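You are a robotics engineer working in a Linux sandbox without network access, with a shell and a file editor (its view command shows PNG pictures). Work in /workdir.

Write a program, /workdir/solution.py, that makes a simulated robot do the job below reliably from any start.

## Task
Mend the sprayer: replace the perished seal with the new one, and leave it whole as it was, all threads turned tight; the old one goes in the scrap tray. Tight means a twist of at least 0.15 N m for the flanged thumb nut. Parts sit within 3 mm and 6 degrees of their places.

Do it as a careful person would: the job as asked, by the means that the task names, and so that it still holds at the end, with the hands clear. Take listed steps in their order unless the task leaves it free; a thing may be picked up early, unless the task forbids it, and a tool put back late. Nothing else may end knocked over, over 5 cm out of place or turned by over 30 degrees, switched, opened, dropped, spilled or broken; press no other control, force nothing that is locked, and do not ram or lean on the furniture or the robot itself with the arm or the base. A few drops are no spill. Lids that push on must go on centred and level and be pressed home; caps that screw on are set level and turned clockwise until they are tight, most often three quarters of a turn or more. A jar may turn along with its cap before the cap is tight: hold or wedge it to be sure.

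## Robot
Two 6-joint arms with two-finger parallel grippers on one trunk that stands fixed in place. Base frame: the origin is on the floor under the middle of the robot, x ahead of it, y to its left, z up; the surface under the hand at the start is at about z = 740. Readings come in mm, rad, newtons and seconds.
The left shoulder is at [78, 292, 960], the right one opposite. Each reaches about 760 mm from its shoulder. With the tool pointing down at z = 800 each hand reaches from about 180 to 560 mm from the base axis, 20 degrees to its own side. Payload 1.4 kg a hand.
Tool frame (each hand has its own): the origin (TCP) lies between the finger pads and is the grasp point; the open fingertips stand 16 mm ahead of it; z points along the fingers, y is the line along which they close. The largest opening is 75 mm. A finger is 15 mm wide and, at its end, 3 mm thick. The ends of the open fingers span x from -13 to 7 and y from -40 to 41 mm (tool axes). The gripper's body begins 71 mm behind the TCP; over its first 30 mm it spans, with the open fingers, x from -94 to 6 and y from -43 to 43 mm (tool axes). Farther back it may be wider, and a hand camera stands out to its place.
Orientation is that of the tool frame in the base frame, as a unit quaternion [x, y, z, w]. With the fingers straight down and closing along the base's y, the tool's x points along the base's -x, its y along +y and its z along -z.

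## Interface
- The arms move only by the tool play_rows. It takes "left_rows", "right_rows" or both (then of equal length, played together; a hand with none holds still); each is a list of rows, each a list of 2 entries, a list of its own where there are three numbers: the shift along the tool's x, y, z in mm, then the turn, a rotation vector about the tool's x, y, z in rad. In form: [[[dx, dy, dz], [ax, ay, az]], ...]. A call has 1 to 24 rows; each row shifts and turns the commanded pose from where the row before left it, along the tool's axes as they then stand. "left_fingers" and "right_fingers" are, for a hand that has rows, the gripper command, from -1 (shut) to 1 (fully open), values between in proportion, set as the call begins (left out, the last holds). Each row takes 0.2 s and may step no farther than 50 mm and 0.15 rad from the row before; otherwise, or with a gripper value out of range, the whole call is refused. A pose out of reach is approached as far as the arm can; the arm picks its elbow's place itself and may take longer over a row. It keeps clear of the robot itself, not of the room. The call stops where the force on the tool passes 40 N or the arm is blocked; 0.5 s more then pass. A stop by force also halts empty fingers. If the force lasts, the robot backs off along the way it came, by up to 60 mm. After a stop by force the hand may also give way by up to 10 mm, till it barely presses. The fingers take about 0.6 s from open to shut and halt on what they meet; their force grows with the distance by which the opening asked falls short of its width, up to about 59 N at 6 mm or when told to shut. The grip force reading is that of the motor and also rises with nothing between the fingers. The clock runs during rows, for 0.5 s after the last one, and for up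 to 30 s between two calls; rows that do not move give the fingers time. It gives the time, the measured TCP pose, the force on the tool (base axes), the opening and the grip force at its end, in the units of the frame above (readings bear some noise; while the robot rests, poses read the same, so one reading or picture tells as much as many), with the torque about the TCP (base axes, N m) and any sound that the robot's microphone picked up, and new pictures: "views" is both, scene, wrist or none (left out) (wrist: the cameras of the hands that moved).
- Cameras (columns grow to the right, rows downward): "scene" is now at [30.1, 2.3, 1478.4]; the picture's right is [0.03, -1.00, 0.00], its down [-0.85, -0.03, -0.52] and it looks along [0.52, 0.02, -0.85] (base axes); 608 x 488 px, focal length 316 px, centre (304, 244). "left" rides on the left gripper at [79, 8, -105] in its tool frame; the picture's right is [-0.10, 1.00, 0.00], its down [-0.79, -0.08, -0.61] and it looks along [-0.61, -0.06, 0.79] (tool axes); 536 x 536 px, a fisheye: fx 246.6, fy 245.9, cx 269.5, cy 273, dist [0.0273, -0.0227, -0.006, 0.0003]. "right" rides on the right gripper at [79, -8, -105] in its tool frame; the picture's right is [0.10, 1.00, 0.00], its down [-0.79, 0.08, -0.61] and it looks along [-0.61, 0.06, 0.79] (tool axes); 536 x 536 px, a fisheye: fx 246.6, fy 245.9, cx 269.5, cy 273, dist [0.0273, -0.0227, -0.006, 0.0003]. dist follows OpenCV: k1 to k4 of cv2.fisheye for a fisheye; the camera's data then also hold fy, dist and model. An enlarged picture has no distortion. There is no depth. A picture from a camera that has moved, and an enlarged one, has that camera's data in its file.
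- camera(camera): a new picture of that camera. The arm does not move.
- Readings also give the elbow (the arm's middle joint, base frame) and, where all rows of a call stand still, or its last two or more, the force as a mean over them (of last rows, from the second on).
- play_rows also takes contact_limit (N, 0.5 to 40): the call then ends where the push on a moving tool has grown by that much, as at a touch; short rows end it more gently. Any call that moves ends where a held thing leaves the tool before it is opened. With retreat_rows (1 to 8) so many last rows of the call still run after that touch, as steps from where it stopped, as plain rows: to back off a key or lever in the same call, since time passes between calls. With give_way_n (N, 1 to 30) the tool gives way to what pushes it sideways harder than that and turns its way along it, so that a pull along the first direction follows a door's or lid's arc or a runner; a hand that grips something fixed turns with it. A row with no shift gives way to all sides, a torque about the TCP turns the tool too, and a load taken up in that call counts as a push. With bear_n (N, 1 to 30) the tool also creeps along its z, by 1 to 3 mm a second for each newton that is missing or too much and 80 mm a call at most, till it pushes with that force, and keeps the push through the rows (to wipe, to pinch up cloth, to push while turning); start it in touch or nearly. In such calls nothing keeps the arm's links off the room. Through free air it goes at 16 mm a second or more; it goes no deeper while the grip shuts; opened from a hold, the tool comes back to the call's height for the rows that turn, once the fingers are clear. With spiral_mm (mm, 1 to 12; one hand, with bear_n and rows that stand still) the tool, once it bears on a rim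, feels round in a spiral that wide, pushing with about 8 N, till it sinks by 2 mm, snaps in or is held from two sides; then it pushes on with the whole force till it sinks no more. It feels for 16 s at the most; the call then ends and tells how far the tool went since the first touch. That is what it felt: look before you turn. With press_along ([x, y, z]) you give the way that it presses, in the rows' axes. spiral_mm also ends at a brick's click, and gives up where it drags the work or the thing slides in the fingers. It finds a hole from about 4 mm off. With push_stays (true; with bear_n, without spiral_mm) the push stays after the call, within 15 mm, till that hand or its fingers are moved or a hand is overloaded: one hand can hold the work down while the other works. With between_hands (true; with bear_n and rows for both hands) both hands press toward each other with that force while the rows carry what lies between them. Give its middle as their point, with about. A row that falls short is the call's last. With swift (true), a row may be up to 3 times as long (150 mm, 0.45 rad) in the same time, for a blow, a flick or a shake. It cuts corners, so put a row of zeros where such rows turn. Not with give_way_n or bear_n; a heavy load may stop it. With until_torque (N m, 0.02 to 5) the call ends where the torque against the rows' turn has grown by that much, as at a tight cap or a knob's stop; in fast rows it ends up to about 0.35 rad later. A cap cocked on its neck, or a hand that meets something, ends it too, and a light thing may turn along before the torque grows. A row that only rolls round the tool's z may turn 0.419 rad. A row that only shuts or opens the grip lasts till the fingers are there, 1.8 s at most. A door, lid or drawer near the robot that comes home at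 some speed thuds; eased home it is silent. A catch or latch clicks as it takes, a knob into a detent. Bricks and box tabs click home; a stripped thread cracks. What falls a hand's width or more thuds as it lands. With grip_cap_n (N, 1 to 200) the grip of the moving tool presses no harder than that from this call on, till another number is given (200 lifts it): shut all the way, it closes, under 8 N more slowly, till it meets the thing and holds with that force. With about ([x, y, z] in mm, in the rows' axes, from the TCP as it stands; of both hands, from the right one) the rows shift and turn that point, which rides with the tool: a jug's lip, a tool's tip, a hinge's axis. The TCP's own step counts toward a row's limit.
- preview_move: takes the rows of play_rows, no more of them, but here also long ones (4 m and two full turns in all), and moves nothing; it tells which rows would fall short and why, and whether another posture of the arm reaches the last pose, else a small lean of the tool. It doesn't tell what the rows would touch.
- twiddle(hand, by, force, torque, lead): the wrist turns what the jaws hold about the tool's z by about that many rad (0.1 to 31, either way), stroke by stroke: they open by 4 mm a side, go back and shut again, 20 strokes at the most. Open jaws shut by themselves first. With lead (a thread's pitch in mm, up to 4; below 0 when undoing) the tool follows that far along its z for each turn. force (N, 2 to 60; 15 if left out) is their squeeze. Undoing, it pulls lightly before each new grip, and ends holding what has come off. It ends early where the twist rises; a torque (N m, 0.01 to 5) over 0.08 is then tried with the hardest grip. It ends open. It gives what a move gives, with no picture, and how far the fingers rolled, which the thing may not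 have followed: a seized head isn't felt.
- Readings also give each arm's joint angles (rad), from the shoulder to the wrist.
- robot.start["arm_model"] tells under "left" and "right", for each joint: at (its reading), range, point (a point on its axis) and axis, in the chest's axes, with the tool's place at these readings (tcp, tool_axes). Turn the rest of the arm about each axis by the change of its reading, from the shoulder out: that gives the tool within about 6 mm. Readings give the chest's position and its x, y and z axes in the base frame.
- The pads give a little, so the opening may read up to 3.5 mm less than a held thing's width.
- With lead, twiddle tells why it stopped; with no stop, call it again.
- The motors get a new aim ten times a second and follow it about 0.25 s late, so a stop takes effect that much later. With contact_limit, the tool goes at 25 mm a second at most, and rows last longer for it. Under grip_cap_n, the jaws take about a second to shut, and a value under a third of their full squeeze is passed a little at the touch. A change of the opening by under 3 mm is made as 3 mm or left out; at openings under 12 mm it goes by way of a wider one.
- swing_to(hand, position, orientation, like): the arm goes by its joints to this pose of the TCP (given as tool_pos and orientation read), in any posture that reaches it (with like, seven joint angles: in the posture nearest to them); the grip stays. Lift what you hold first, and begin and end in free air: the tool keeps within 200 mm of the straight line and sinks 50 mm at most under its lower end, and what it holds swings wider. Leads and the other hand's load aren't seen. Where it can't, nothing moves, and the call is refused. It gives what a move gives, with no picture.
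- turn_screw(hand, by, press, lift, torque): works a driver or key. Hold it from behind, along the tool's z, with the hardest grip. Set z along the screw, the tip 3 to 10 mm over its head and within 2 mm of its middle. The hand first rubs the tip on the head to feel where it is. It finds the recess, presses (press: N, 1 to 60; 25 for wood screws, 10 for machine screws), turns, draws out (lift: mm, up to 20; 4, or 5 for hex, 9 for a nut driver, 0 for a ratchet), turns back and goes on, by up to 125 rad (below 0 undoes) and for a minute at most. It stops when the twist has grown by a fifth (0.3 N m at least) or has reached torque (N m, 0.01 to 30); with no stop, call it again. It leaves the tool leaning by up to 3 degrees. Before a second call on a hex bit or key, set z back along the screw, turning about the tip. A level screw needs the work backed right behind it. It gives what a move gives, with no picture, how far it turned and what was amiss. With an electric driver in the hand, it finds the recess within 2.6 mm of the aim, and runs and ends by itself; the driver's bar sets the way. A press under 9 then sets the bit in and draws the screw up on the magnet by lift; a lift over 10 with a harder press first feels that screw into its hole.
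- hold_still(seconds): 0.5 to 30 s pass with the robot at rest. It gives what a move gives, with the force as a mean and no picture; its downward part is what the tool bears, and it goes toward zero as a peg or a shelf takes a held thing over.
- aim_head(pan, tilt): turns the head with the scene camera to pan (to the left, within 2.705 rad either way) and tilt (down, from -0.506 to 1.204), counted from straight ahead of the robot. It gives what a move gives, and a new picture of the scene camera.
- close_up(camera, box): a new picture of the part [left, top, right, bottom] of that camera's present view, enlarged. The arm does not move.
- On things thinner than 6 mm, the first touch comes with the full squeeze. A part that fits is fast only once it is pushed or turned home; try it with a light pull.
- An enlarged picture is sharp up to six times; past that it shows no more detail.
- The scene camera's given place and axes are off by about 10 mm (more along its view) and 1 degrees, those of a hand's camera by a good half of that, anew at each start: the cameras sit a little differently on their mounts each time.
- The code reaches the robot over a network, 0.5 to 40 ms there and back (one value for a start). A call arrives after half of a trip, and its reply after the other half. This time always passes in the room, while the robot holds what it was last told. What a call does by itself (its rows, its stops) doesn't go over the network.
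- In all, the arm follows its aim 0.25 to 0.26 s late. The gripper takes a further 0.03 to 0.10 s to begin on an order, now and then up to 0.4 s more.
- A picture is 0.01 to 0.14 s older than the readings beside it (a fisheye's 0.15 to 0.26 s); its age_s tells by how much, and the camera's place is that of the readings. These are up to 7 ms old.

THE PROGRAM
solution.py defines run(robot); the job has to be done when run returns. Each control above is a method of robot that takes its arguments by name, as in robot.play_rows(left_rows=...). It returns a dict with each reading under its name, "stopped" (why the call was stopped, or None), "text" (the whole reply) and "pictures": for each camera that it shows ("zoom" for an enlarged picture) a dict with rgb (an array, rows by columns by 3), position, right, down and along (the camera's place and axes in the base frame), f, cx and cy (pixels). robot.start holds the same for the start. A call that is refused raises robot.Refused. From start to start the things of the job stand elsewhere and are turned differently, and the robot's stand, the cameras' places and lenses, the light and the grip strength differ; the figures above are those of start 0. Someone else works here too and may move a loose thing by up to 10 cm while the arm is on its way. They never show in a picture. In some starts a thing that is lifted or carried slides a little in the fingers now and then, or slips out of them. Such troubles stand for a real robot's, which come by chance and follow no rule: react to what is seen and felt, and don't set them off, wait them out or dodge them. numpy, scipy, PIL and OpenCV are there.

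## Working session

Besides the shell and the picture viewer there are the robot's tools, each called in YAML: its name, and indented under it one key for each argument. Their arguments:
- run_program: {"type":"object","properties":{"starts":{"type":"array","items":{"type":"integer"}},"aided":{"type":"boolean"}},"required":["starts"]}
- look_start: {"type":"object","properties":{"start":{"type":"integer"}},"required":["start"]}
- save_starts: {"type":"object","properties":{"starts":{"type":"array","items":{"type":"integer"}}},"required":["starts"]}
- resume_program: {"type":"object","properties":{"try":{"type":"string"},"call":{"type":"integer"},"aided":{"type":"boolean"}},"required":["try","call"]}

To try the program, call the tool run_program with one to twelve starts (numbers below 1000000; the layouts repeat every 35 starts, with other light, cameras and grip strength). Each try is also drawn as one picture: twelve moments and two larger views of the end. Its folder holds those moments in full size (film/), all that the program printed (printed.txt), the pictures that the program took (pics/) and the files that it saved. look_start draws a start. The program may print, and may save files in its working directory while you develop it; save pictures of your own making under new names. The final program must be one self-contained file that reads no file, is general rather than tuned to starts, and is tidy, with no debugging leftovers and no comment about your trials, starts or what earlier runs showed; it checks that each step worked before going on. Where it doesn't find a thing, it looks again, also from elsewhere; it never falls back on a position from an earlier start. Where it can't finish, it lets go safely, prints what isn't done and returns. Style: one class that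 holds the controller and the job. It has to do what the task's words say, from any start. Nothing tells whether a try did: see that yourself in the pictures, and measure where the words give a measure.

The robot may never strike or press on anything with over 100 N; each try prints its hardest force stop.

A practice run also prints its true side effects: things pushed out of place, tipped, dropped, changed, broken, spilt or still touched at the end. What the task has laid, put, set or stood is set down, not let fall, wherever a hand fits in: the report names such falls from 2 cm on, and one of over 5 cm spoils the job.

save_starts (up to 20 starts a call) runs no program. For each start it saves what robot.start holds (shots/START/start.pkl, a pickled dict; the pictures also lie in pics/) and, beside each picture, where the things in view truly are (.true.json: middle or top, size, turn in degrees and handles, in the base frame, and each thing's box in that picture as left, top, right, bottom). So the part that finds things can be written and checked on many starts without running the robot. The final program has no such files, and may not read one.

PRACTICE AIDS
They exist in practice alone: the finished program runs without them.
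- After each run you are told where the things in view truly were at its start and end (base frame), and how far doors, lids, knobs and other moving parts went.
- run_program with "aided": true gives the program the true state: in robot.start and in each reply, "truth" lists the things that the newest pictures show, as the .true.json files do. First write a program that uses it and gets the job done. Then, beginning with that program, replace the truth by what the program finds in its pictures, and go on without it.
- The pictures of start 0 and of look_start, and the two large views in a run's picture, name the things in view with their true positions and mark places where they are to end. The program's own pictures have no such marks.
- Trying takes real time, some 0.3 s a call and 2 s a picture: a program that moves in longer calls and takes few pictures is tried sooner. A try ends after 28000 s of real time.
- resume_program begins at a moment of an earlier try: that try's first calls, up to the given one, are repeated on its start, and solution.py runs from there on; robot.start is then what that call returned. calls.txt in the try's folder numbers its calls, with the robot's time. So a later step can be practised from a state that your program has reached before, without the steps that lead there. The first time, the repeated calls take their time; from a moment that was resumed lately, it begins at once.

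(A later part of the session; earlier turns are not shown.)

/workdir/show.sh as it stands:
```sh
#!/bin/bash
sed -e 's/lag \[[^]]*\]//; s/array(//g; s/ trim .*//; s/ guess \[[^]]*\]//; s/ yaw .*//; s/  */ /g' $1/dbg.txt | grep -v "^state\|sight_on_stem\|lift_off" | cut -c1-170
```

```bash
cd /workdir && ls runs | tail -15 && wc -l src/*.py && ./show.sh runs/024_start16 | grep -v "fingers 0 34\|swing" | tail -80
```

```text
023_start2
023_start5
023_start6
024_start0
024_start13
024_start16
024_start17
024_start18
024_start2
024_start26
024_start28
024_start29
024_start5
024_start6
024_start8
   23 src/a_head.py
   35 src/a_parts.py
  574 src/b_core.py
  113 src/c_1find.py
  146 src/c_2hand.py
  455 src/c_3steps.py
   91 src/dev.py
    4 src/z_run.py
 1441 total
wall 00:30:31
[2-4 t8.1] find_stand -> False
[5-7 t10.5] find_stand -> False
[8-10 t12.9] find_stand -> True
[12-12 t12.9] spot . new seal [60.0, 240.0, 4.0] . . -> [-27.8, 246.9, 4.1]
[10-12 t12.9] search new seal [0.0, 0.0, 0.0] -> [-27.8, 246.9, 4.1]
[14-14 t12.9] spot . tray [60.0, -240.0, 4.0] . . -> [40.1, -288.7, 0.0]
[12-14 t12.9] search tray [0.0, 0.0, 0.0] -> [40.1, -288.7, 0.0]
[0-18 t12.9] prepare -> None
[20-22 t20.4] find_fingers left -> True
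 [24] stand l True n13 q0.88 [ 8.37 12.26 4.55 0.81 0.29 -1.03]
 [27] stand l True n1 q0.89 [-0.68 1.56 -1.45 0.27 0.07 -0.09]
 [30] stand l True n1 q0.88 [-1.22 -2.34 -0.27 -0.13 0.02 -0.07]
[18-30 t31.5] calibrate left -> None
choose left 0.18 [-2.17 0.83] -0.77 stem [376.29 18.27 740. ]
choose left 0.18 [-2.17 0.83] -0.77 stem [376.29 18.27 740. ]
 [34] fit nut q0.93 ([ -1.58, -1.74, 123.69]), [-0.02, 0.28])) true [0.0, 0.0, 124.0] tilt 0
 [34] stand l True n1 q0.86 [ 1.55 1.59 0.46 0.03 -0.02 -0.02]
 [37] stand l True n13 q0.85 [ 0.84 -8.08 0.27 0.03 -0.19 -0.19]
 [40] stand l True n13 q0.84 [ 7.55 9.82 -0.6 -0.13 -0.06 0.28]
[46 t64.2] fingers 0 55 l [ -0.27 2.67 149.29] F [0.7, -1.1, 3.3] T [0.26, 0.31, -0.03] w 26.9 59.8
Traceback (most recent call last):
 File "solution.py", line 1340, in mend
 self.persist(*steps[0][:2])
 ~~~~~~~~~~~~^^^^^^^^^^^^^^^
 File "solution.py", line 1312, in persist
 if step(name):
 ~~~~^^^^^^
 File "solution.py", line 1411, in g
 t=time.process_time(); n=self.n; r=f(self,*a,**k)
 ~^^^^^^^^^^^^^
 File "solution.py", line 1289, in remove
 self.take_off(name)
 ~~~~~~~~~~~~~^^^^^^
 File "solution.py", line 1151, in take_off
 return self.unscrew(pose[2, 3])
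 ~~~~~~~~~~~~^^^^^^^^^^^^
 File "solution.py", line 1411, in g
 t=time.process_time(); n=self.n; r=f(self,*a,**k)
 ~^^^^^^^^^^^^^
 File "solution.py", line 1244, in unscrew
 self.grip_nut(z, low, hard=stroke == 0)
 ~~~~~~~~~~~~~^^^^^^^^^^^^^^^^^^^^^^^^^^
 File "solution.py", line 1224, in grip_nut
 raise Unfinished("the nut could not be gripped")
<run_path>.Unfinished: the nut could not be gripped

wall 00:36:28 cpu 26.725132145
```

```bash
cd /workdir && cat src/a_head.py src/a_parts.py src/b_core.py
```

```text
"""Mend the sprayer: strip the valve, scrap the perished seal, rebuild it on the new one.

Lengths are in mm and poses are 4 x 4 matrices. The bench frame has its origin on the
table under the valve's stem, z up and -y along the valve's handle.
"""
from contextlib import suppress

import cv2
import numpy as np
from scipy.optimize import least_squares
from scipy.spatial.transform import Rotation

UP = np.array([0.0, 0.0, 1.0])
STILL = [[0, 0, 0], [0, 0, 0]]
HANDS = ("left", "right")
JOINTS = [0, 1, 3, 4, 5, 6]
TABLE_Z = 740.0
STEM_TOP = 139.0
THREAD_TOP = 131.3
PITCH = 1.25
TIGHT = 0.3
HARD_GRIP = 55
ABOVE_SEAL = ("strainer", "face", "ring", "nut")
PLATE = (55.0, 85.1)
FINGER_OUTLINE = (
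    ([(7, 39.0, 12.6), (7, 39.73, 10.22), (7, 40.84, 4.12), (7, 42.37, -4.32), (7, 43.81, -11.98)], 2.0),
    ([(7, 38.0, 13.4), (7, 38.8, 13.4)], 0.2),
    ([(3.6, 37.5, 16.2), (-4.5, 37.5, 16.25)], 1.0),
    ([(-6.6, 37.5, 15.5), (-12.55, 37.5, 9.12), (-18.87, 37.5, 2.11), (-22.9, 37.5, -3.66)], 1.5),
)
PINCH = np.array([1.0, 0.0, 13.0])
FINGERTIP = np.array([3.0, 0.0, 16.3])

# Heights count from a part's foot. seat: where the foot belongs on the stem. circles: edges, as
# (radius, height). tubes: the body, as (inner, outer, bottom, top). patch: a circle on which it
# has its tint, log(red / green) and log(blue / green). grip: the fingertips' height, the width
# there and the squeeze.
SEAL = dict(seat=82, radius=22.5, height=10, circles=[(22.4, 9.55), (22.35, 0.2), (5.02, 8.85), (6.2, 10.1)],
            tubes=[(5, 22.4, 0, 9.5)], patch=(14, 10), grip=(2.5, 45, 14), least=40.5, soft=True)
PARTS = {
    "old seal": dict(SEAL, tint=(0.27, -0.28)),
    "new seal": dict(SEAL, tint=(-1.08, -0.75)),
    "strainer": dict(seat=92, radius=24.5, height=12,
                     circles=[(24.05, 12), (24.4, 0.3), (21, 12), (9, 12), (5.02, 10.8), (6.2, 12)],
                     tubes=[(5, 24.3, 0, 11.6)], patch=(15, 12), tint=(0.0, -0.04), grip=(2.5, 49, 16), least=45.5),
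    "face": dict(seat=104, radius=26.5, height=20,
                 circles=[(26.5, 9.25), (26.5, 0.25), (20, 19.74), (19.97, 10.2), (5.02, 19.02), (6.25, 20.2)],
                 tubes=[(5, 26.5, 0, 9.3), (5, 20, 9, 19.7)], patch=(11, 20), tint=(0.02, -0.07), grip=(13, 40, 18), least=36.5),
    "ring": dict(seat=114, radius=29, height=10,
                 circles=[(29, 9.3), (29, 0.22), (20.76, 8.3), (20.78, 1.03), (22.24, 9.91)],
                 tubes=[(20.8, 29, 0, 9.2)], patch=(25.5, 10), tint=(-0.95, 0.78), grip=(2.5, 58, 25), least=24, soft=True),
    "nut": dict(seat=124, radius=23.5, height=20, circles=[(23.5, 2.4), (13.8, 19.7), (4.3, 19.1), (5.24, 19.85)],
                tubes=[(4.3, 23.5, 0, 2.4), (4.3, 14, 1.5, 19.6)], patch=(10, 20), tint=(0.22, -1.07), grip=(7, 28, 34), least=24.5),
    "tray": dict(radius=65, height=30, patch=(30, 4), tint=(1.5, -0.13)),
}
VALVE_TUBES = [(-1, 25, 62, 82), (-1, 15, 45, 63), (-1, 4.45, 81, 125), (-1, 3.4, 124, STEM_TOP)]
BARE_TINTS = {0.0: (0.02, -0.08), 8.0: (0.17, -1.33)}


class Unfinished(Exception):
    """A step could not be done."""


class Dropped(Exception):
    """The held part has left the fingers."""


class SprayerJob:
    """The controller of both arms, their cameras and the job."""

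    def __init__(self, robot):
        self.robot = robot
        self.now = robot.start
        chest = self.pose(np.array(self.now["chest axes"]).T, self.now["chest position"])
        self.arm = {hand: self.arm_model(self.now["arm_model"][hand], chest) for hand in HANDS}
        self.base = {hand: self.pose(at=(0, 0, -TABLE_Z)) for hand in HANDS}
        self.offsets = {hand: np.zeros(6) for hand in HANDS}
        self.mount = {hand: np.eye(4) for hand in HANDS}
        self.trim = {hand: np.eye(4) for hand in HANDS}
        self.sightings = {hand: [] for hand in HANDS}
        self.aim = {hand: self.joints(hand) for hand in HANDS}
        play = np.array([4, 10, 10, 7, 5, 5]) * 1e-3
        self.play = {hand: np.array([-play, play]) for hand in HANDS}
        self.room = np.eye(4)
        self.stack = ["old seal", *ABOVE_SEAL]
        self.lying = {}
        self.held = {hand: None for hand in HANDS}
        self.hand, self.lean, self.facing, self.stroke = "left", 0.0, 0.0, (0.0, 0.0)
        self.active = self.handover = None

    # ------------------------------------------------------------------ geometry

    @staticmethod
    def pose(turn=None, at=(0, 0, 0)):
        """A pose from a rotation (matrix or rotation vector) and a position."""
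        pose = np.eye(4)
        if turn is not None:
            turn = np.asarray(turn, float)
            pose[:3, :3] = turn if turn.ndim == 2 else cv2.Rodrigues(turn)[0]
        pose[:3, 3] = at
        return pose

    @staticmethod
    def inverse(pose):
        return np.linalg.inv(pose)

    @staticmethod
    def apply(pose, points):
        return np.asarray(points, float) @ pose[:3, :3].T + pose[:3, 3]

    @staticmethod
    def unit(vectors):
        return vectors / np.maximum(np.linalg.norm(vectors, axis=-1, keepdims=True), 1e-9)

    @staticmethod
    def gap(goal, pose):
        """The shift and the turn that lead from pose to goal, as six numbers."""
        turn = Rotation.from_matrix(goal[:3, :3] @ pose[:3, :3].T).as_rotvec()
        return np.r_[goal[:3, 3] - pose[:3, 3], turn]

    def nudged(self, pose, shift=(0, 0, 0), turn=(0, 0, 0), about=None):
        """The pose turned about a point (its own origin by default) and shifted."""
        about = pose[:3, 3] if about is None else np.asarray(about, float)
        return self.pose(turn, about + shift) @ self.pose(at=-about) @ pose

    def stance(self, at, heading, lean):
        """A tool pose with the fingers down and leaning toward the heading, away from the camera."""
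        turn = Rotation.from_euler("ZY", [heading, -lean]).as_matrix()
        return self.pose(turn @ np.diag([-1.0, 1.0, -1.0]), at)

    # ------------------------------------------------------------------ kinematics

    def arm_model(self, model, chest):
        left, _, right = np.linalg.svd(np.array(model["tool_axes"]).T)
        return dict(
            at=np.array(model["at"])[JOINTS],
            range=np.array(model["range"])[JOINTS],
            points=self.apply(chest, np.array(model["point"])[JOINTS]),
            axes=self.unit(np.array(model["axis"])[JOINTS] @ chest[:3, :3].T),
            tool=chest @ self.pose(left @ right, model["tcp"]))

    def forward(self, hand, angles):
        """The tool's pose in the robot's frame and its Jacobian."""
        arm, pose, axes, points = self.arm[hand], np.eye(4), [], []
        for axis, point, angle in zip(arm["axes"], arm["points"], angles - arm["at"]):
            axes.append(pose[:3, :3] @ axis)
            points.append(self.apply(pose, point))
            joint = self.pose(axis * angle)
            joint[:3, 3] = point - joint[:3, :3] @ point
            pose = pose @ joint
        pose = pose @ arm["tool"]
        return pose, np.hstack([np.cross(axes, pose[:3, 3] - points), axes]).T

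    def solve(self, hand, goal, angles):
        """Joint readings that bring the tool to a bench pose, and by how much they miss it."""
        goal = self.inverse(self.base[hand]) @ self.inverse(self.trim[hand]) @ goal
        low, high = self.arm[hand]["range"].T
        low = np.maximum(low + 0.04, [-9, -9, 0.4, -9, -9, -9])
        weight = np.array([1, 1, 1, 200, 200, 200])
        for _ in range(40):
            pose, jacobian = self.forward(hand, angles + self.offsets[hand])
            miss = self.gap(goal, pose) * weight
            if np.linalg.norm(miss) < 0.02:
                break
            jacobian = jacobian * weight[:, None]
            step = np.linalg.solve(jacobian.T @ jacobian + 9 * np.eye(6), jacobian.T @ miss)
            angles = np.clip(angles + step * min(1, 0.3 / np.abs(step).max()), low, high - 0.04)
        return angles, np.linalg.norm(miss)

    def read_pose(self, hand):
        turn = Rotation.from_quat(self.now[hand + "_orientation"]).as_matrix()
        return self.pose(turn, self.now[hand + "_tool_pos"])

    def joints(self, hand):
        """The joint readings, sharpened with the finer reading of the tool's pose."""
        angles = np.array(self.now[hand + "_joint angles"])[JOINTS]
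        pose, jacobian = self.forward(hand, angles)
        noise = np.diag([0.1] * 3 + [1e-3] * 3) ** 2 / 8e-4 ** 2
        miss = self.gap(self.read_pose(hand), pose)
        return angles + jacobian.T @ np.linalg.solve(jacobian @ jacobian.T + noise, miss)

    def tool(self, hand):
        """Where the tool truly is in the bench frame, as far as is known."""
        return self.trim[hand] @ self.base[hand] @ self.forward(hand, self.joints(hand) + self.offsets[hand])[0]

    def heading(self, hand, at):
        """The direction from the shoulder to a point."""
        away = np.asarray(at) - self.apply(self.base[hand], self.arm[hand]["points"][0])
        return np.arctan2(away[1], away[0])

    def reaches(self, hand, goal):
        angles, miss = self.solve(hand, goal, self.arm[hand]["at"])
        return miss < 0.5 and angles[2] > 0.65

    def learn(self, hand, seen):
        """Take in a tool pose seen by the camera: refit the joints' offsets and the robot's stand."""
        self.sightings[hand].append((self.joints(hand), seen))
        kept = []
        for angles, pose in reversed(self.sightings[hand]):
            if all(np.abs(angles - other).max() > 0.08 for other, _ in kept):
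                kept.append((angles, pose))
        self.sightings[hand] = kept[::-1]

        def base(x):
            return self.pose(x[9] * UP, x[6:9]) @ self.room

        def misses(x):
            rows = [x / np.array([0.03, 0.03, 0.03, 0.05, 0.05, 0.05, 15, 15, 2, 0.04])]
            for angles, pose in kept:
                miss = self.gap(pose, base(x) @ self.forward(hand, angles + x[:6])[0])
                rows.append(miss / np.array([0.8] * 3 + [0.006] * 3))
            return np.concatenate(rows)

        x = least_squares(misses, np.zeros(10), x_scale=[0.01] * 6 + [4] * 3 + [0.01], max_nfev=6).x
        self.offsets[hand], self.base[hand], self.trim[hand] = x[:6], base(x), np.eye(4)
        self.trim[hand] = self.pose(at=seen[:3, 3] - self.tool(hand)[:3, 3])

    # ------------------------------------------------------------------ motion

    def call(self, name, **arguments):
        reply = getattr(self.robot, name)(**arguments)
        if "left_tool_pos" in reply:
            self.now = reply
        return reply

    def play_rows(self, hand, rows, **options):
        for first in range(0, len(rows), 24):
            reply = self.call("play_rows", **{hand + "_rows": rows[first:first + 24]}, **options)
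            short = "out of reach" in reply["text"]
            if short or reply["stopped"]:
                self.aim[hand] = self.joints(hand) + short * self.play[hand].mean(0)
            if self.held[hand] and reply[hand + "_grip_width"] < PARTS[self.held[hand][0]]["least"] - 6:
                raise Dropped
            if short or reply["stopped"]:
                return False
        return True

    def row(self, pose, way):
        """A shift and a turn as a row, which counts along the tool's axes."""
        return (np.reshape(way, (2, 3)) @ pose[:3, :3]).tolist()

    def follow(self, hand, path, free=True, **options):
        """Lead the tool through bench poses, one a row, pulling each joint across its play."""
        angles = anchor = self.joints(hand)
        play, last, rows = self.play[hand], self.forward(hand, self.aim[hand])[0], []
        for goal in path:
            angles, miss = self.solve(hand, goal, angles)
            if miss > 15:
                raise Unfinished(f"a place is out of the {hand} arm's reach")
            anchor = np.clip(anchor, angles - 0.004, angles + 0.004)
            way = (angles - anchor) / 0.004
            shares = np.array([1 - way, 1 + way]) / 2
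            self.aim[hand] = angles + (shares * play).sum(0)
            whole = self.gap(self.forward(hand, self.aim[hand])[0], last)
            parts = int(np.ceil(max(np.linalg.norm(whole[:3]) / 48, np.linalg.norm(whole[3:]) / 0.145, 1)))
            for _ in range(parts):
                rows.append(self.row(last, whole / parts))
                last = self.nudged(last, whole[:3] / parts, whole[3:] / parts)
        if not self.play_rows(hand, rows, **options):
            return False
        if free:
            play += 0.4 * shares * np.clip(angles - self.joints(hand), -0.02, 0.02)
            np.clip(play, -0.05, 0.05, out=play)
        return True

    def clear_of_body(self, hand, *goals):
        """Whether the arm keeps off the robot's own body on a way through these poses."""
        poses = [self.aim[hand]] + [self.solve(hand, goal, self.arm[hand]["at"])[0] for goal in goals]
        poses = [self.forward(hand, angles)[0] for angles in poses]
        rows = [self.row(last, self.gap(pose, last)) for last, pose in zip(poses, poses[1:])]
        return "robot's body" not in self.call("preview_move", **{hand + "_rows": rows})["text"]

    def bearing(self, hand, tool):
        """The direction that a tool pose faces, within half a turn of the arm's own."""
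        own = self.heading(hand, tool[:3, 3])
        return own + (np.arctan2(-tool[0, 1], tool[1, 1]) - own + np.pi) % (2 * np.pi) - np.pi

    def line_of_poses(self, hand, start, goal, speed):
        """Poses from start to goal at up to speed mm a row, easing in and out."""
        spin = (self.bearing(hand, goal) - self.bearing(hand, start)) * UP
        way = self.gap(self.nudged(goal, turn=-spin), start)
        length = max(np.linalg.norm(way[:3]), np.linalg.norm(way[3:] + spin) * 230)
        count = int(np.ceil(1.5 * length / speed + min(2, length / 4)))
        shares = (1 - np.cos(np.pi * np.arange(1, count + 1) / count)) / 2
        return [self.nudged(self.nudged(start, s * way[:3], s * way[3:]), turn=s * spin) for s in shares]

    def move(self, hand, *goals, speed=35.0, free=True):
        """Go in straight lines through poses; a grip that merely slackens is no reason to stop."""
        for _ in range(3):
            path = [self.tool(hand)]
            for goal in goals:
                path += self.line_of_poses(hand, path[-1], goal, speed)
            if self.follow(hand, path[1:], free):
                return True
            if "left the tool" not in (self.now["stopped"] or ""):
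                break
            self.play_rows(hand, [STILL] * 2)
        return False

    def settle(self, hand, goal, within=0.6, speed=20.0, tries=8):
        """Go to a pose in free air and creep up on it until the readings agree."""
        play = self.play[hand].copy()
        for _ in range(tries):
            miss = self.gap(goal, self.tool(hand))
            if np.linalg.norm(miss[:3]) < within and np.linalg.norm(miss[3:]) < 0.015 * max(1, within):
                return True
            if not self.move(hand, goal, speed=speed):
< truncated lines 308-388 >
...le > after) * np.exp(-0.5 * (steps / (0.8 * reach)) ** 2)
        best = np.arange(len(pixels)), merit.argmax(1)
        bend = np.minimum(before[best] - 2 * middle[best] + after[best], -1e-6)
        found = merit[best] > 0
        return found * (steps[best[1]] + 0.25 * (before[best] - after[best]) / bend), found * middle[best]

    def match(self, view, shape, pose, reach):
        """Pair the shape's visible edge points with the picture's edges within reach mm."""
        points, tangents = shape(self.apply(self.inverse(pose), view["eye"]))
        points, tangents = self.apply(pose, points), tangents @ pose[:3, :3].T
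        pixels = self.project(view, points)
        keep = self.shows(view, pixels)
        for place, tubes, boxes in view["solids"]:
            local = self.inverse(view["pose"] @ place)
            keep &= ~self.hidden(self.apply(local, points), self.apply(local, view["eye"]), tubes, boxes)
        if keep.sum() < 3:
            return None
        points, pixels = points[keep], pixels[keep]
        along = self.unit(self.project(view, points + 0.2 * tangents[keep]) - pixels)
        normals = along[:, ::-1] * [-1, 1]
        reach = max(1.5, reach * view["f"][0] / np.linalg.norm(points.mean(0) - view["eye"]))
        offsets, strength = self.edge_offsets(view, pixels, normals, reach)
        slopes = np.stack([((self.project(view, points + 0.1 * axis) - pixels) * normals).sum(1) * 10
                           for axis in np.eye(3)], 1)
        return points, slopes, offsets, np.clip((strength - 1.5) / 5, 0, 1), np.full(len(points), reach / 3)

    def fit(self, views, shape, pose, reaches, middle=(0, 0, 0), doubt=(30, 30, 30, 0.2, 0.2, 0.2), prior=None):
        """Refine a shape's pose on the edges; gives the pose and the share of edge points that agree."""
        prior = pose if prior is None else prior
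        stiffness, centre = np.diag(1 / np.square(doubt, dtype=float)), self.pose(at=middle)
        for reach in reaches:
            pairs = [pair for pair in (self.match(view, shape, pose, reach) for view in views) if pair]
            if not pairs:
                return pose, 0.0
            points, slopes, offsets, trust, spread = map(np.concatenate, zip(*pairs))
            pivot = self.apply(pose, middle)
            jacobian = np.hstack([slopes, np.cross(points - pivot, slopes)])
            pull, step = stiffness @ self.gap(prior @ centre, pose @ centre), np.zeros(6)
            for _ in range(6):
                weight = trust / (1 + ((offsets - jacobian @ step) / spread) ** 2) ** 2 / (2 * spread) ** 2
                step = np.linalg.solve(stiffness + jacobian.T @ (jacobian * weight[:, None]),
                                       pull + jacobian.T @ (weight * offsets))
            pose = self.nudged(pose, step[:3], step[3:], pivot)
        return pose, float(np.mean((np.abs(offsets - jacobian @ step) < 2 * spread) * (trust > 0.2)))

    @staticmethod
    def edge_field(view, blur):
        """The direction of the edges at each pixel (as a doubled angle), whatever their contrast."""
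        image = np.sqrt(view["image"] + 10)
        gx, gy = cv2.Sobel(image, cv2.CV_32F, 1, 0) / 8, cv2.Sobel(image, cv2.CV_32F, 0, 1) / 8
        xx, xy, yy = (gx * gx).mean(2), (gx * gy).mean(2), (gy * gy).mean(2)
        return cv2.GaussianBlur(np.dstack([xx - yy, 2 * xy]) / (xx + yy + 0.04)[..., None], (0, 0), blur)

    def agreement(self, view, field, points, tangents):
        """For each row of edge points, how well the picture's edges run along them."""
        pixels = self.project(view, points)
        u, v = np.moveaxis(self.unit(self.project(view, points + 0.5 * tangents) - pixels), -1, 0)
        edges = self.sample(field, pixels)
        return ((edges[..., 0] * (v * v - u * u) - edges[..., 1] * 2 * u * v) * self.shows(view, pixels)).mean(1)

    def sweep(self, view, shape, poses, middle, span, step, keep=4):
        """Swing each pose about the camera by up to span rad; gives the poses that suit the edges best."""
        field, eye, found = self.edge_field(view, max(1.0, 0.6 * step * view["f"][0])), view["eye"], []
        grid = np.arange(-span, span + 1e-9, step)
        for pose in poses:
            points, tangents = shape(self.apply(self.inverse(pose), eye))
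            sight = self.unit(self.apply(pose, middle) - eye)
            across = self.unit(np.cross(sight, view["pose"][:3, 1]))
            turns = (grid[:, None, None] * across + grid[:, None] * np.cross(sight, across)).reshape(-1, 3)
            swings = Rotation.from_rotvec(turns).as_matrix().transpose(0, 2, 1)
            merit = self.agreement(view, field, (self.apply(pose, points) - eye) @ swings + eye,
                                   tangents @ pose[:3, :3].T @ swings)
            found.append((merit.max(), self.nudged(pose, turn=turns[merit.argmax()], about=eye)))
        return [pose for _, pose in sorted(found, key=lambda item: -item[0])[:keep]]

    # ------------------------------------------------------------------ shapes

    @staticmethod
    def circle(radius, z, centre=(0, 0)):
        angles = np.linspace(0, 2 * np.pi, int(12 + 2.5 * radius), endpoint=False)
        cos, sin = np.cos(angles), np.sin(angles)
        return (np.stack([centre[0] + radius * cos, centre[1] + radius * sin, z + 0 * cos], 1),
                np.stack([-sin, cos, 0 * cos], 1))

    def line(self, start, end, spacing):
        start, way = np.asarray(start, float), np.subtract(end, start)
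        count = max(1, int(np.linalg.norm(way) / spacing))
        return start + ((np.arange(count) + 0.5) / count)[:, None] * way, np.tile(self.unit(way), (count, 1))

    def rod(self, start, end, radius, eye, spacing):
        """The two outlines of a cylinder."""
        axis = self.unit(np.subtract(end, start))
        toward = eye - start - axis * (axis @ (eye - start))
        cos = min(1.0, radius / np.linalg.norm(toward))
        toward = self.unit(toward)
        sides = [radius * (cos * toward + s * np.sqrt(1 - cos * cos) * np.cross(axis, toward)) for s in (-1, 1)]
        return [self.line(start + side, end + side, spacing) for side in sides]

    def hidden(self, points, eye, tubes=(), boxes=()):
        """Which points a tube about z (radii, heights) or a box hides from the eye."""
        steps = np.r_[np.arange(0.7, 12, 0.7), np.arange(12, 40, 1.5), np.arange(40, 170, 3.0)]
        rays = points[:, None] + steps[:, None] * self.unit(eye - points)[:, None]
        radius, z = np.hypot(rays[..., 0], rays[..., 1]), rays[..., 2]
        inside = np.zeros(radius.shape, bool)
        for inner, outer, bottom, top in tubes:
            inside |= (radius > inner + 0.4) & (radius < outer - 0.4) & (z > bottom + 0.4) & (z < top - 0.4)
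        for low, high in boxes:
            inside |= ((rays > low) & (rays < high)).all(-1)
        return inside.any(1)

    def visible(self, edges, eye, tubes=(), boxes=()):
        points, tangents = (np.vstack(column) for column in zip(*edges))
        keep = ~self.hidden(points, eye, tubes, boxes)
        return points[keep], tangents[keep]

    def finger_shape(self, eye):
        """The outline of the fully open fingertips in the tool's frame."""
        edges = [self.line(np.multiply(start, (1, side, 1)), np.multiply(end, (1, side, 1)), spacing)
                 for outline, spacing in FINGER_OUTLINE for start, end in zip(outline, outline[1:])
                 for side in (-1, 1)]
        return self.visible(edges, eye)

    @staticmethod
    def hand_boxes(opening):
        """Boxes in the tool's frame that hold the fingers and the gripper's body."""
        boxes = [((-95, -45, -150), (8, 45, -68))]
        for back, top, bottom, thick in ((-10, 8, 16.5, 4), (-24, -4, 10, 6), (-45, -24, -4, 12), (-95, -90, -24, 28)):
            inner, outer = opening / 2 + 0.5, opening / 2 + thick
            boxes += [((back, inner, top), (7.5, outer, bottom)), ((back, -outer, top), (7.5, -inner, bottom))]
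        return boxes

    def part_edges(self, name, z=0.0):
        part = PARTS[name]
        return ([self.circle(radius, z + height) for radius, height in part["circles"]],
                [(inner, outer, z + bottom, z + top) for inner, outer, bottom, top in part["tubes"]])

    def part_shape(self, name, blocked=(), squash=1.0):
        """The shape of a part that stands on z = 0, squashed along y and partly hidden by further tubes."""
        edges, tubes = self.part_edges(name)
        scale = np.array([1, squash, 1])
        return lambda eye: [column * scale for column in self.visible(edges, eye / scale, [*tubes, *blocked])]

    def stand_shape(self, eye):
        """The shape of the stand with the parts that are on it now."""
        edges, tubes = [self.circle(2.96, STEM_TOP), self.circle(4.45, 125.3)], list(VALVE_TUBES)
        edges += self.rod(84 * UP, 124 * UP, 4.45, eye, 1.5) + self.rod(126 * UP, 137.5 * UP, 3.95, eye, 1.0)
        if not self.stack:
            edges.append(self.circle(25, 82))
        for axis, (half, other) in enumerate((PLATE, PLATE[::-1])):
            for side in (-1, 1):
                out, along = side * np.eye(3)[axis], (other - 5) * np.eye(3)[1 - axis]
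                middle = out * (half - 0.2) + UP * (4.2 if eye @ out > half else 11.7)
                edges.append(self.line(middle - along, middle + along, 5.0))
        edges += [self.circle(5.15, 15.4, (x, y)) for x in (-42.25, 42.25) for y in (-72.25, 72.25)]
        for name in self.stack:
            more, solid = self.part_edges(name, PARTS[name]["seat"])
            edges, tubes = edges + more, tubes + solid
        handle = self.rod(np.array([0, -65, 39.8]), np.array([0, -122, 30.6]), 12.7, eye, 5.0)
        block = ((-22, -25, 0), (22, 25, 45))
        pieces = (self.visible(edges, eye, tubes, [block, ((-12, -127, 20), (12, -14, 55))]),
                  self.visible(handle, eye, tubes, [block]))
        return tuple(np.vstack(column) for column in zip(*pieces))

    # ------------------------------------------------------------------ finding the stand

    def top_view(self, view, x, y, z):
        """The picture as seen from straight above, on the grid x by y at height z, and what of it is shown."""
        points = np.stack([*np.meshgrid(x, y, indexing="ij"), np.full((len(x), len(y)), float(z))], -1)
        pixels = self.project(view, points)
        return self.sample(view["image"], pixels), self.shows(view, pixels)

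    def find_stand(self):
        """Find the stand with the head's camera and make it the origin of the bench frame."""
        self.room = self.base["left"]
        whole = self.look("scene")
        x, y = np.arange(150, 800, 4.0), np.arange(-500, 500, 4.0)
        light = np.log(self.top_view(whole, x, y, 10)[0].mean(2) + 15)
        u, v = np.meshgrid(*[np.arange(-132, 133, 4.0)] * 2, indexing="ij")
        spots = []
        for yaw in np.arange(0, np.pi, np.pi / 18):
            a, b = u * np.cos(yaw) + v * np.sin(yaw), v * np.cos(yaw) - u * np.sin(yaw)
            within = np.abs(a) < PLATE[0], np.abs(b) < PLATE[1]
            zones = [within[0] & within[1]]
            zones += [within[1] & (np.abs(s * a - PLATE[0] - 14) < 8) for s in (-1, 1)]
            zones += [within[0] & (np.abs(s * b - PLATE[1] - 14) < 8) for s in (-1, 1)]
            means = [cv2.filter2D(light, -1, zone / zone.sum()) for zone in zones]
            merit = np.min(means[1:], 0) + np.mean(means[1:], 0) - 2 * means[0]
            i, j = np.unravel_index(merit.argmax(), merit.shape)
            spots.append((merit[i, j], np.array([x[i], y[j], 0]), yaw))
        _, at, yaw = max(spots, key=lambda spot: spot[0])
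        near, middle = self.zoom("scene", whole, at + 50 * UP, 170), 50 * UP
        guesses = [self.pose((yaw + half + turn) * UP, at) for half in (0, np.pi) for turn in (-0.2, -0.1, 0, 0.1, 0.2)]
        stand, share = max((self.fit([near], self.stand_shape, guess, (6, 4, 3, 2, 1.5), middle,
                                     (30, 30, 10, 0.02, 0.02, 0.2))
                            for guess in self.sweep(near, self.stand_shape, guesses, middle, 0.04, 0.004)),
                           key=lambda fit: fit[1])
        if share < 0.55:
            return False
        sight = self.apply(stand, middle) - near["eye"]
        foot = near["eye"] + sight * (middle[2] - near["eye"][2]) / sight[2] - middle
        self.room = self.inverse(self.pose(np.arctan2(stand[1, 0], stand[0, 0]) * UP, foot)) @ self.room
        self.base = {hand: self.room for hand in HANDS}
        return True

    def find_fingers(self, hand):
        """See where the open fingertips are, which tells how the hand's camera sits on its mount."""
        tool, middle, whole = self.tool(hand), 10 * UP, self.look(hand)
        tips = self.apply(tool, middle)
        guesses = [self.nudged(tool, (tips - whole["eye"]) * k) for k in np.arange(-0.12, 0.13, 0.04)]
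        views, doubt = [whole, self.zoom(hand, whole, tips, 56)], (30, 30, 30, 0.02, 0.02, 0.02)
        seen, share = max((self.fit(views, self.finger_shape,
                                    self.nudged(tool, self.apply(guess, middle) - tips),
                                    (3, 2, 1, 1, 0.6, 0.4), middle, doubt)
                           for guess in self.sweep(whole, self.finger_shape, guesses, middle, 0.14, 0.008)),
                          key=lambda fit: fit[1])
        if share < 0.75:
            return False
        self.mount[hand] = self.inverse(seen) @ tool @ self.mount[hand]
        return True

    def fit_stand(self, views):
        """The stand's pose in a hand's views, sought ever more widely, and the share of edges that agree."""
        middle, here, fine = 70 * UP, np.eye(4), (3, 2, 1.2, 0.8, 0.6)
        best = self.fit(views, self.stand_shape, here, fine, middle)
        sight = middle - views[0]["eye"]
        for size, span in ((0.025, 0.06), (0.08, 0.22)):
            if best[1] > 0.75:
                break
            guesses = [self.nudged(here, sight * depth, self.unit(sight) * roll + UP * yaw, middle)
                       for depth in (-size, 0, size) for roll in (-size, 0, size) for yaw in (-size, 0, size)]
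            for guess in self.sweep(views[0], self.stand_shape, guesses, middle, span, span / 14, 6):
                guess = self.fit(views[:1], self.stand_shape, guess, np.array([6, 5, 4, 3, 2]) * (0.3 + 9 * size), middle)[0]
                best = max(best, self.fit(views, self.stand_shape, guess, fine, middle), key=lambda fit: fit[1])
        return best

    def sight_stand(self, hand, views):
        """Correct the arm's model and a hand's views by the stand in them; tells whether it was seen."""
        stand, share = self.fit_stand(views)
        if share < 0.62:
            return False
        self.learn(hand, self.inverse(stand) @ self.tool(hand))
        for view in views:
            view["pose"] = self.inverse(stand) @ view["pose"]
            view["eye"] = view["pose"][:3, 3]
        return True
```

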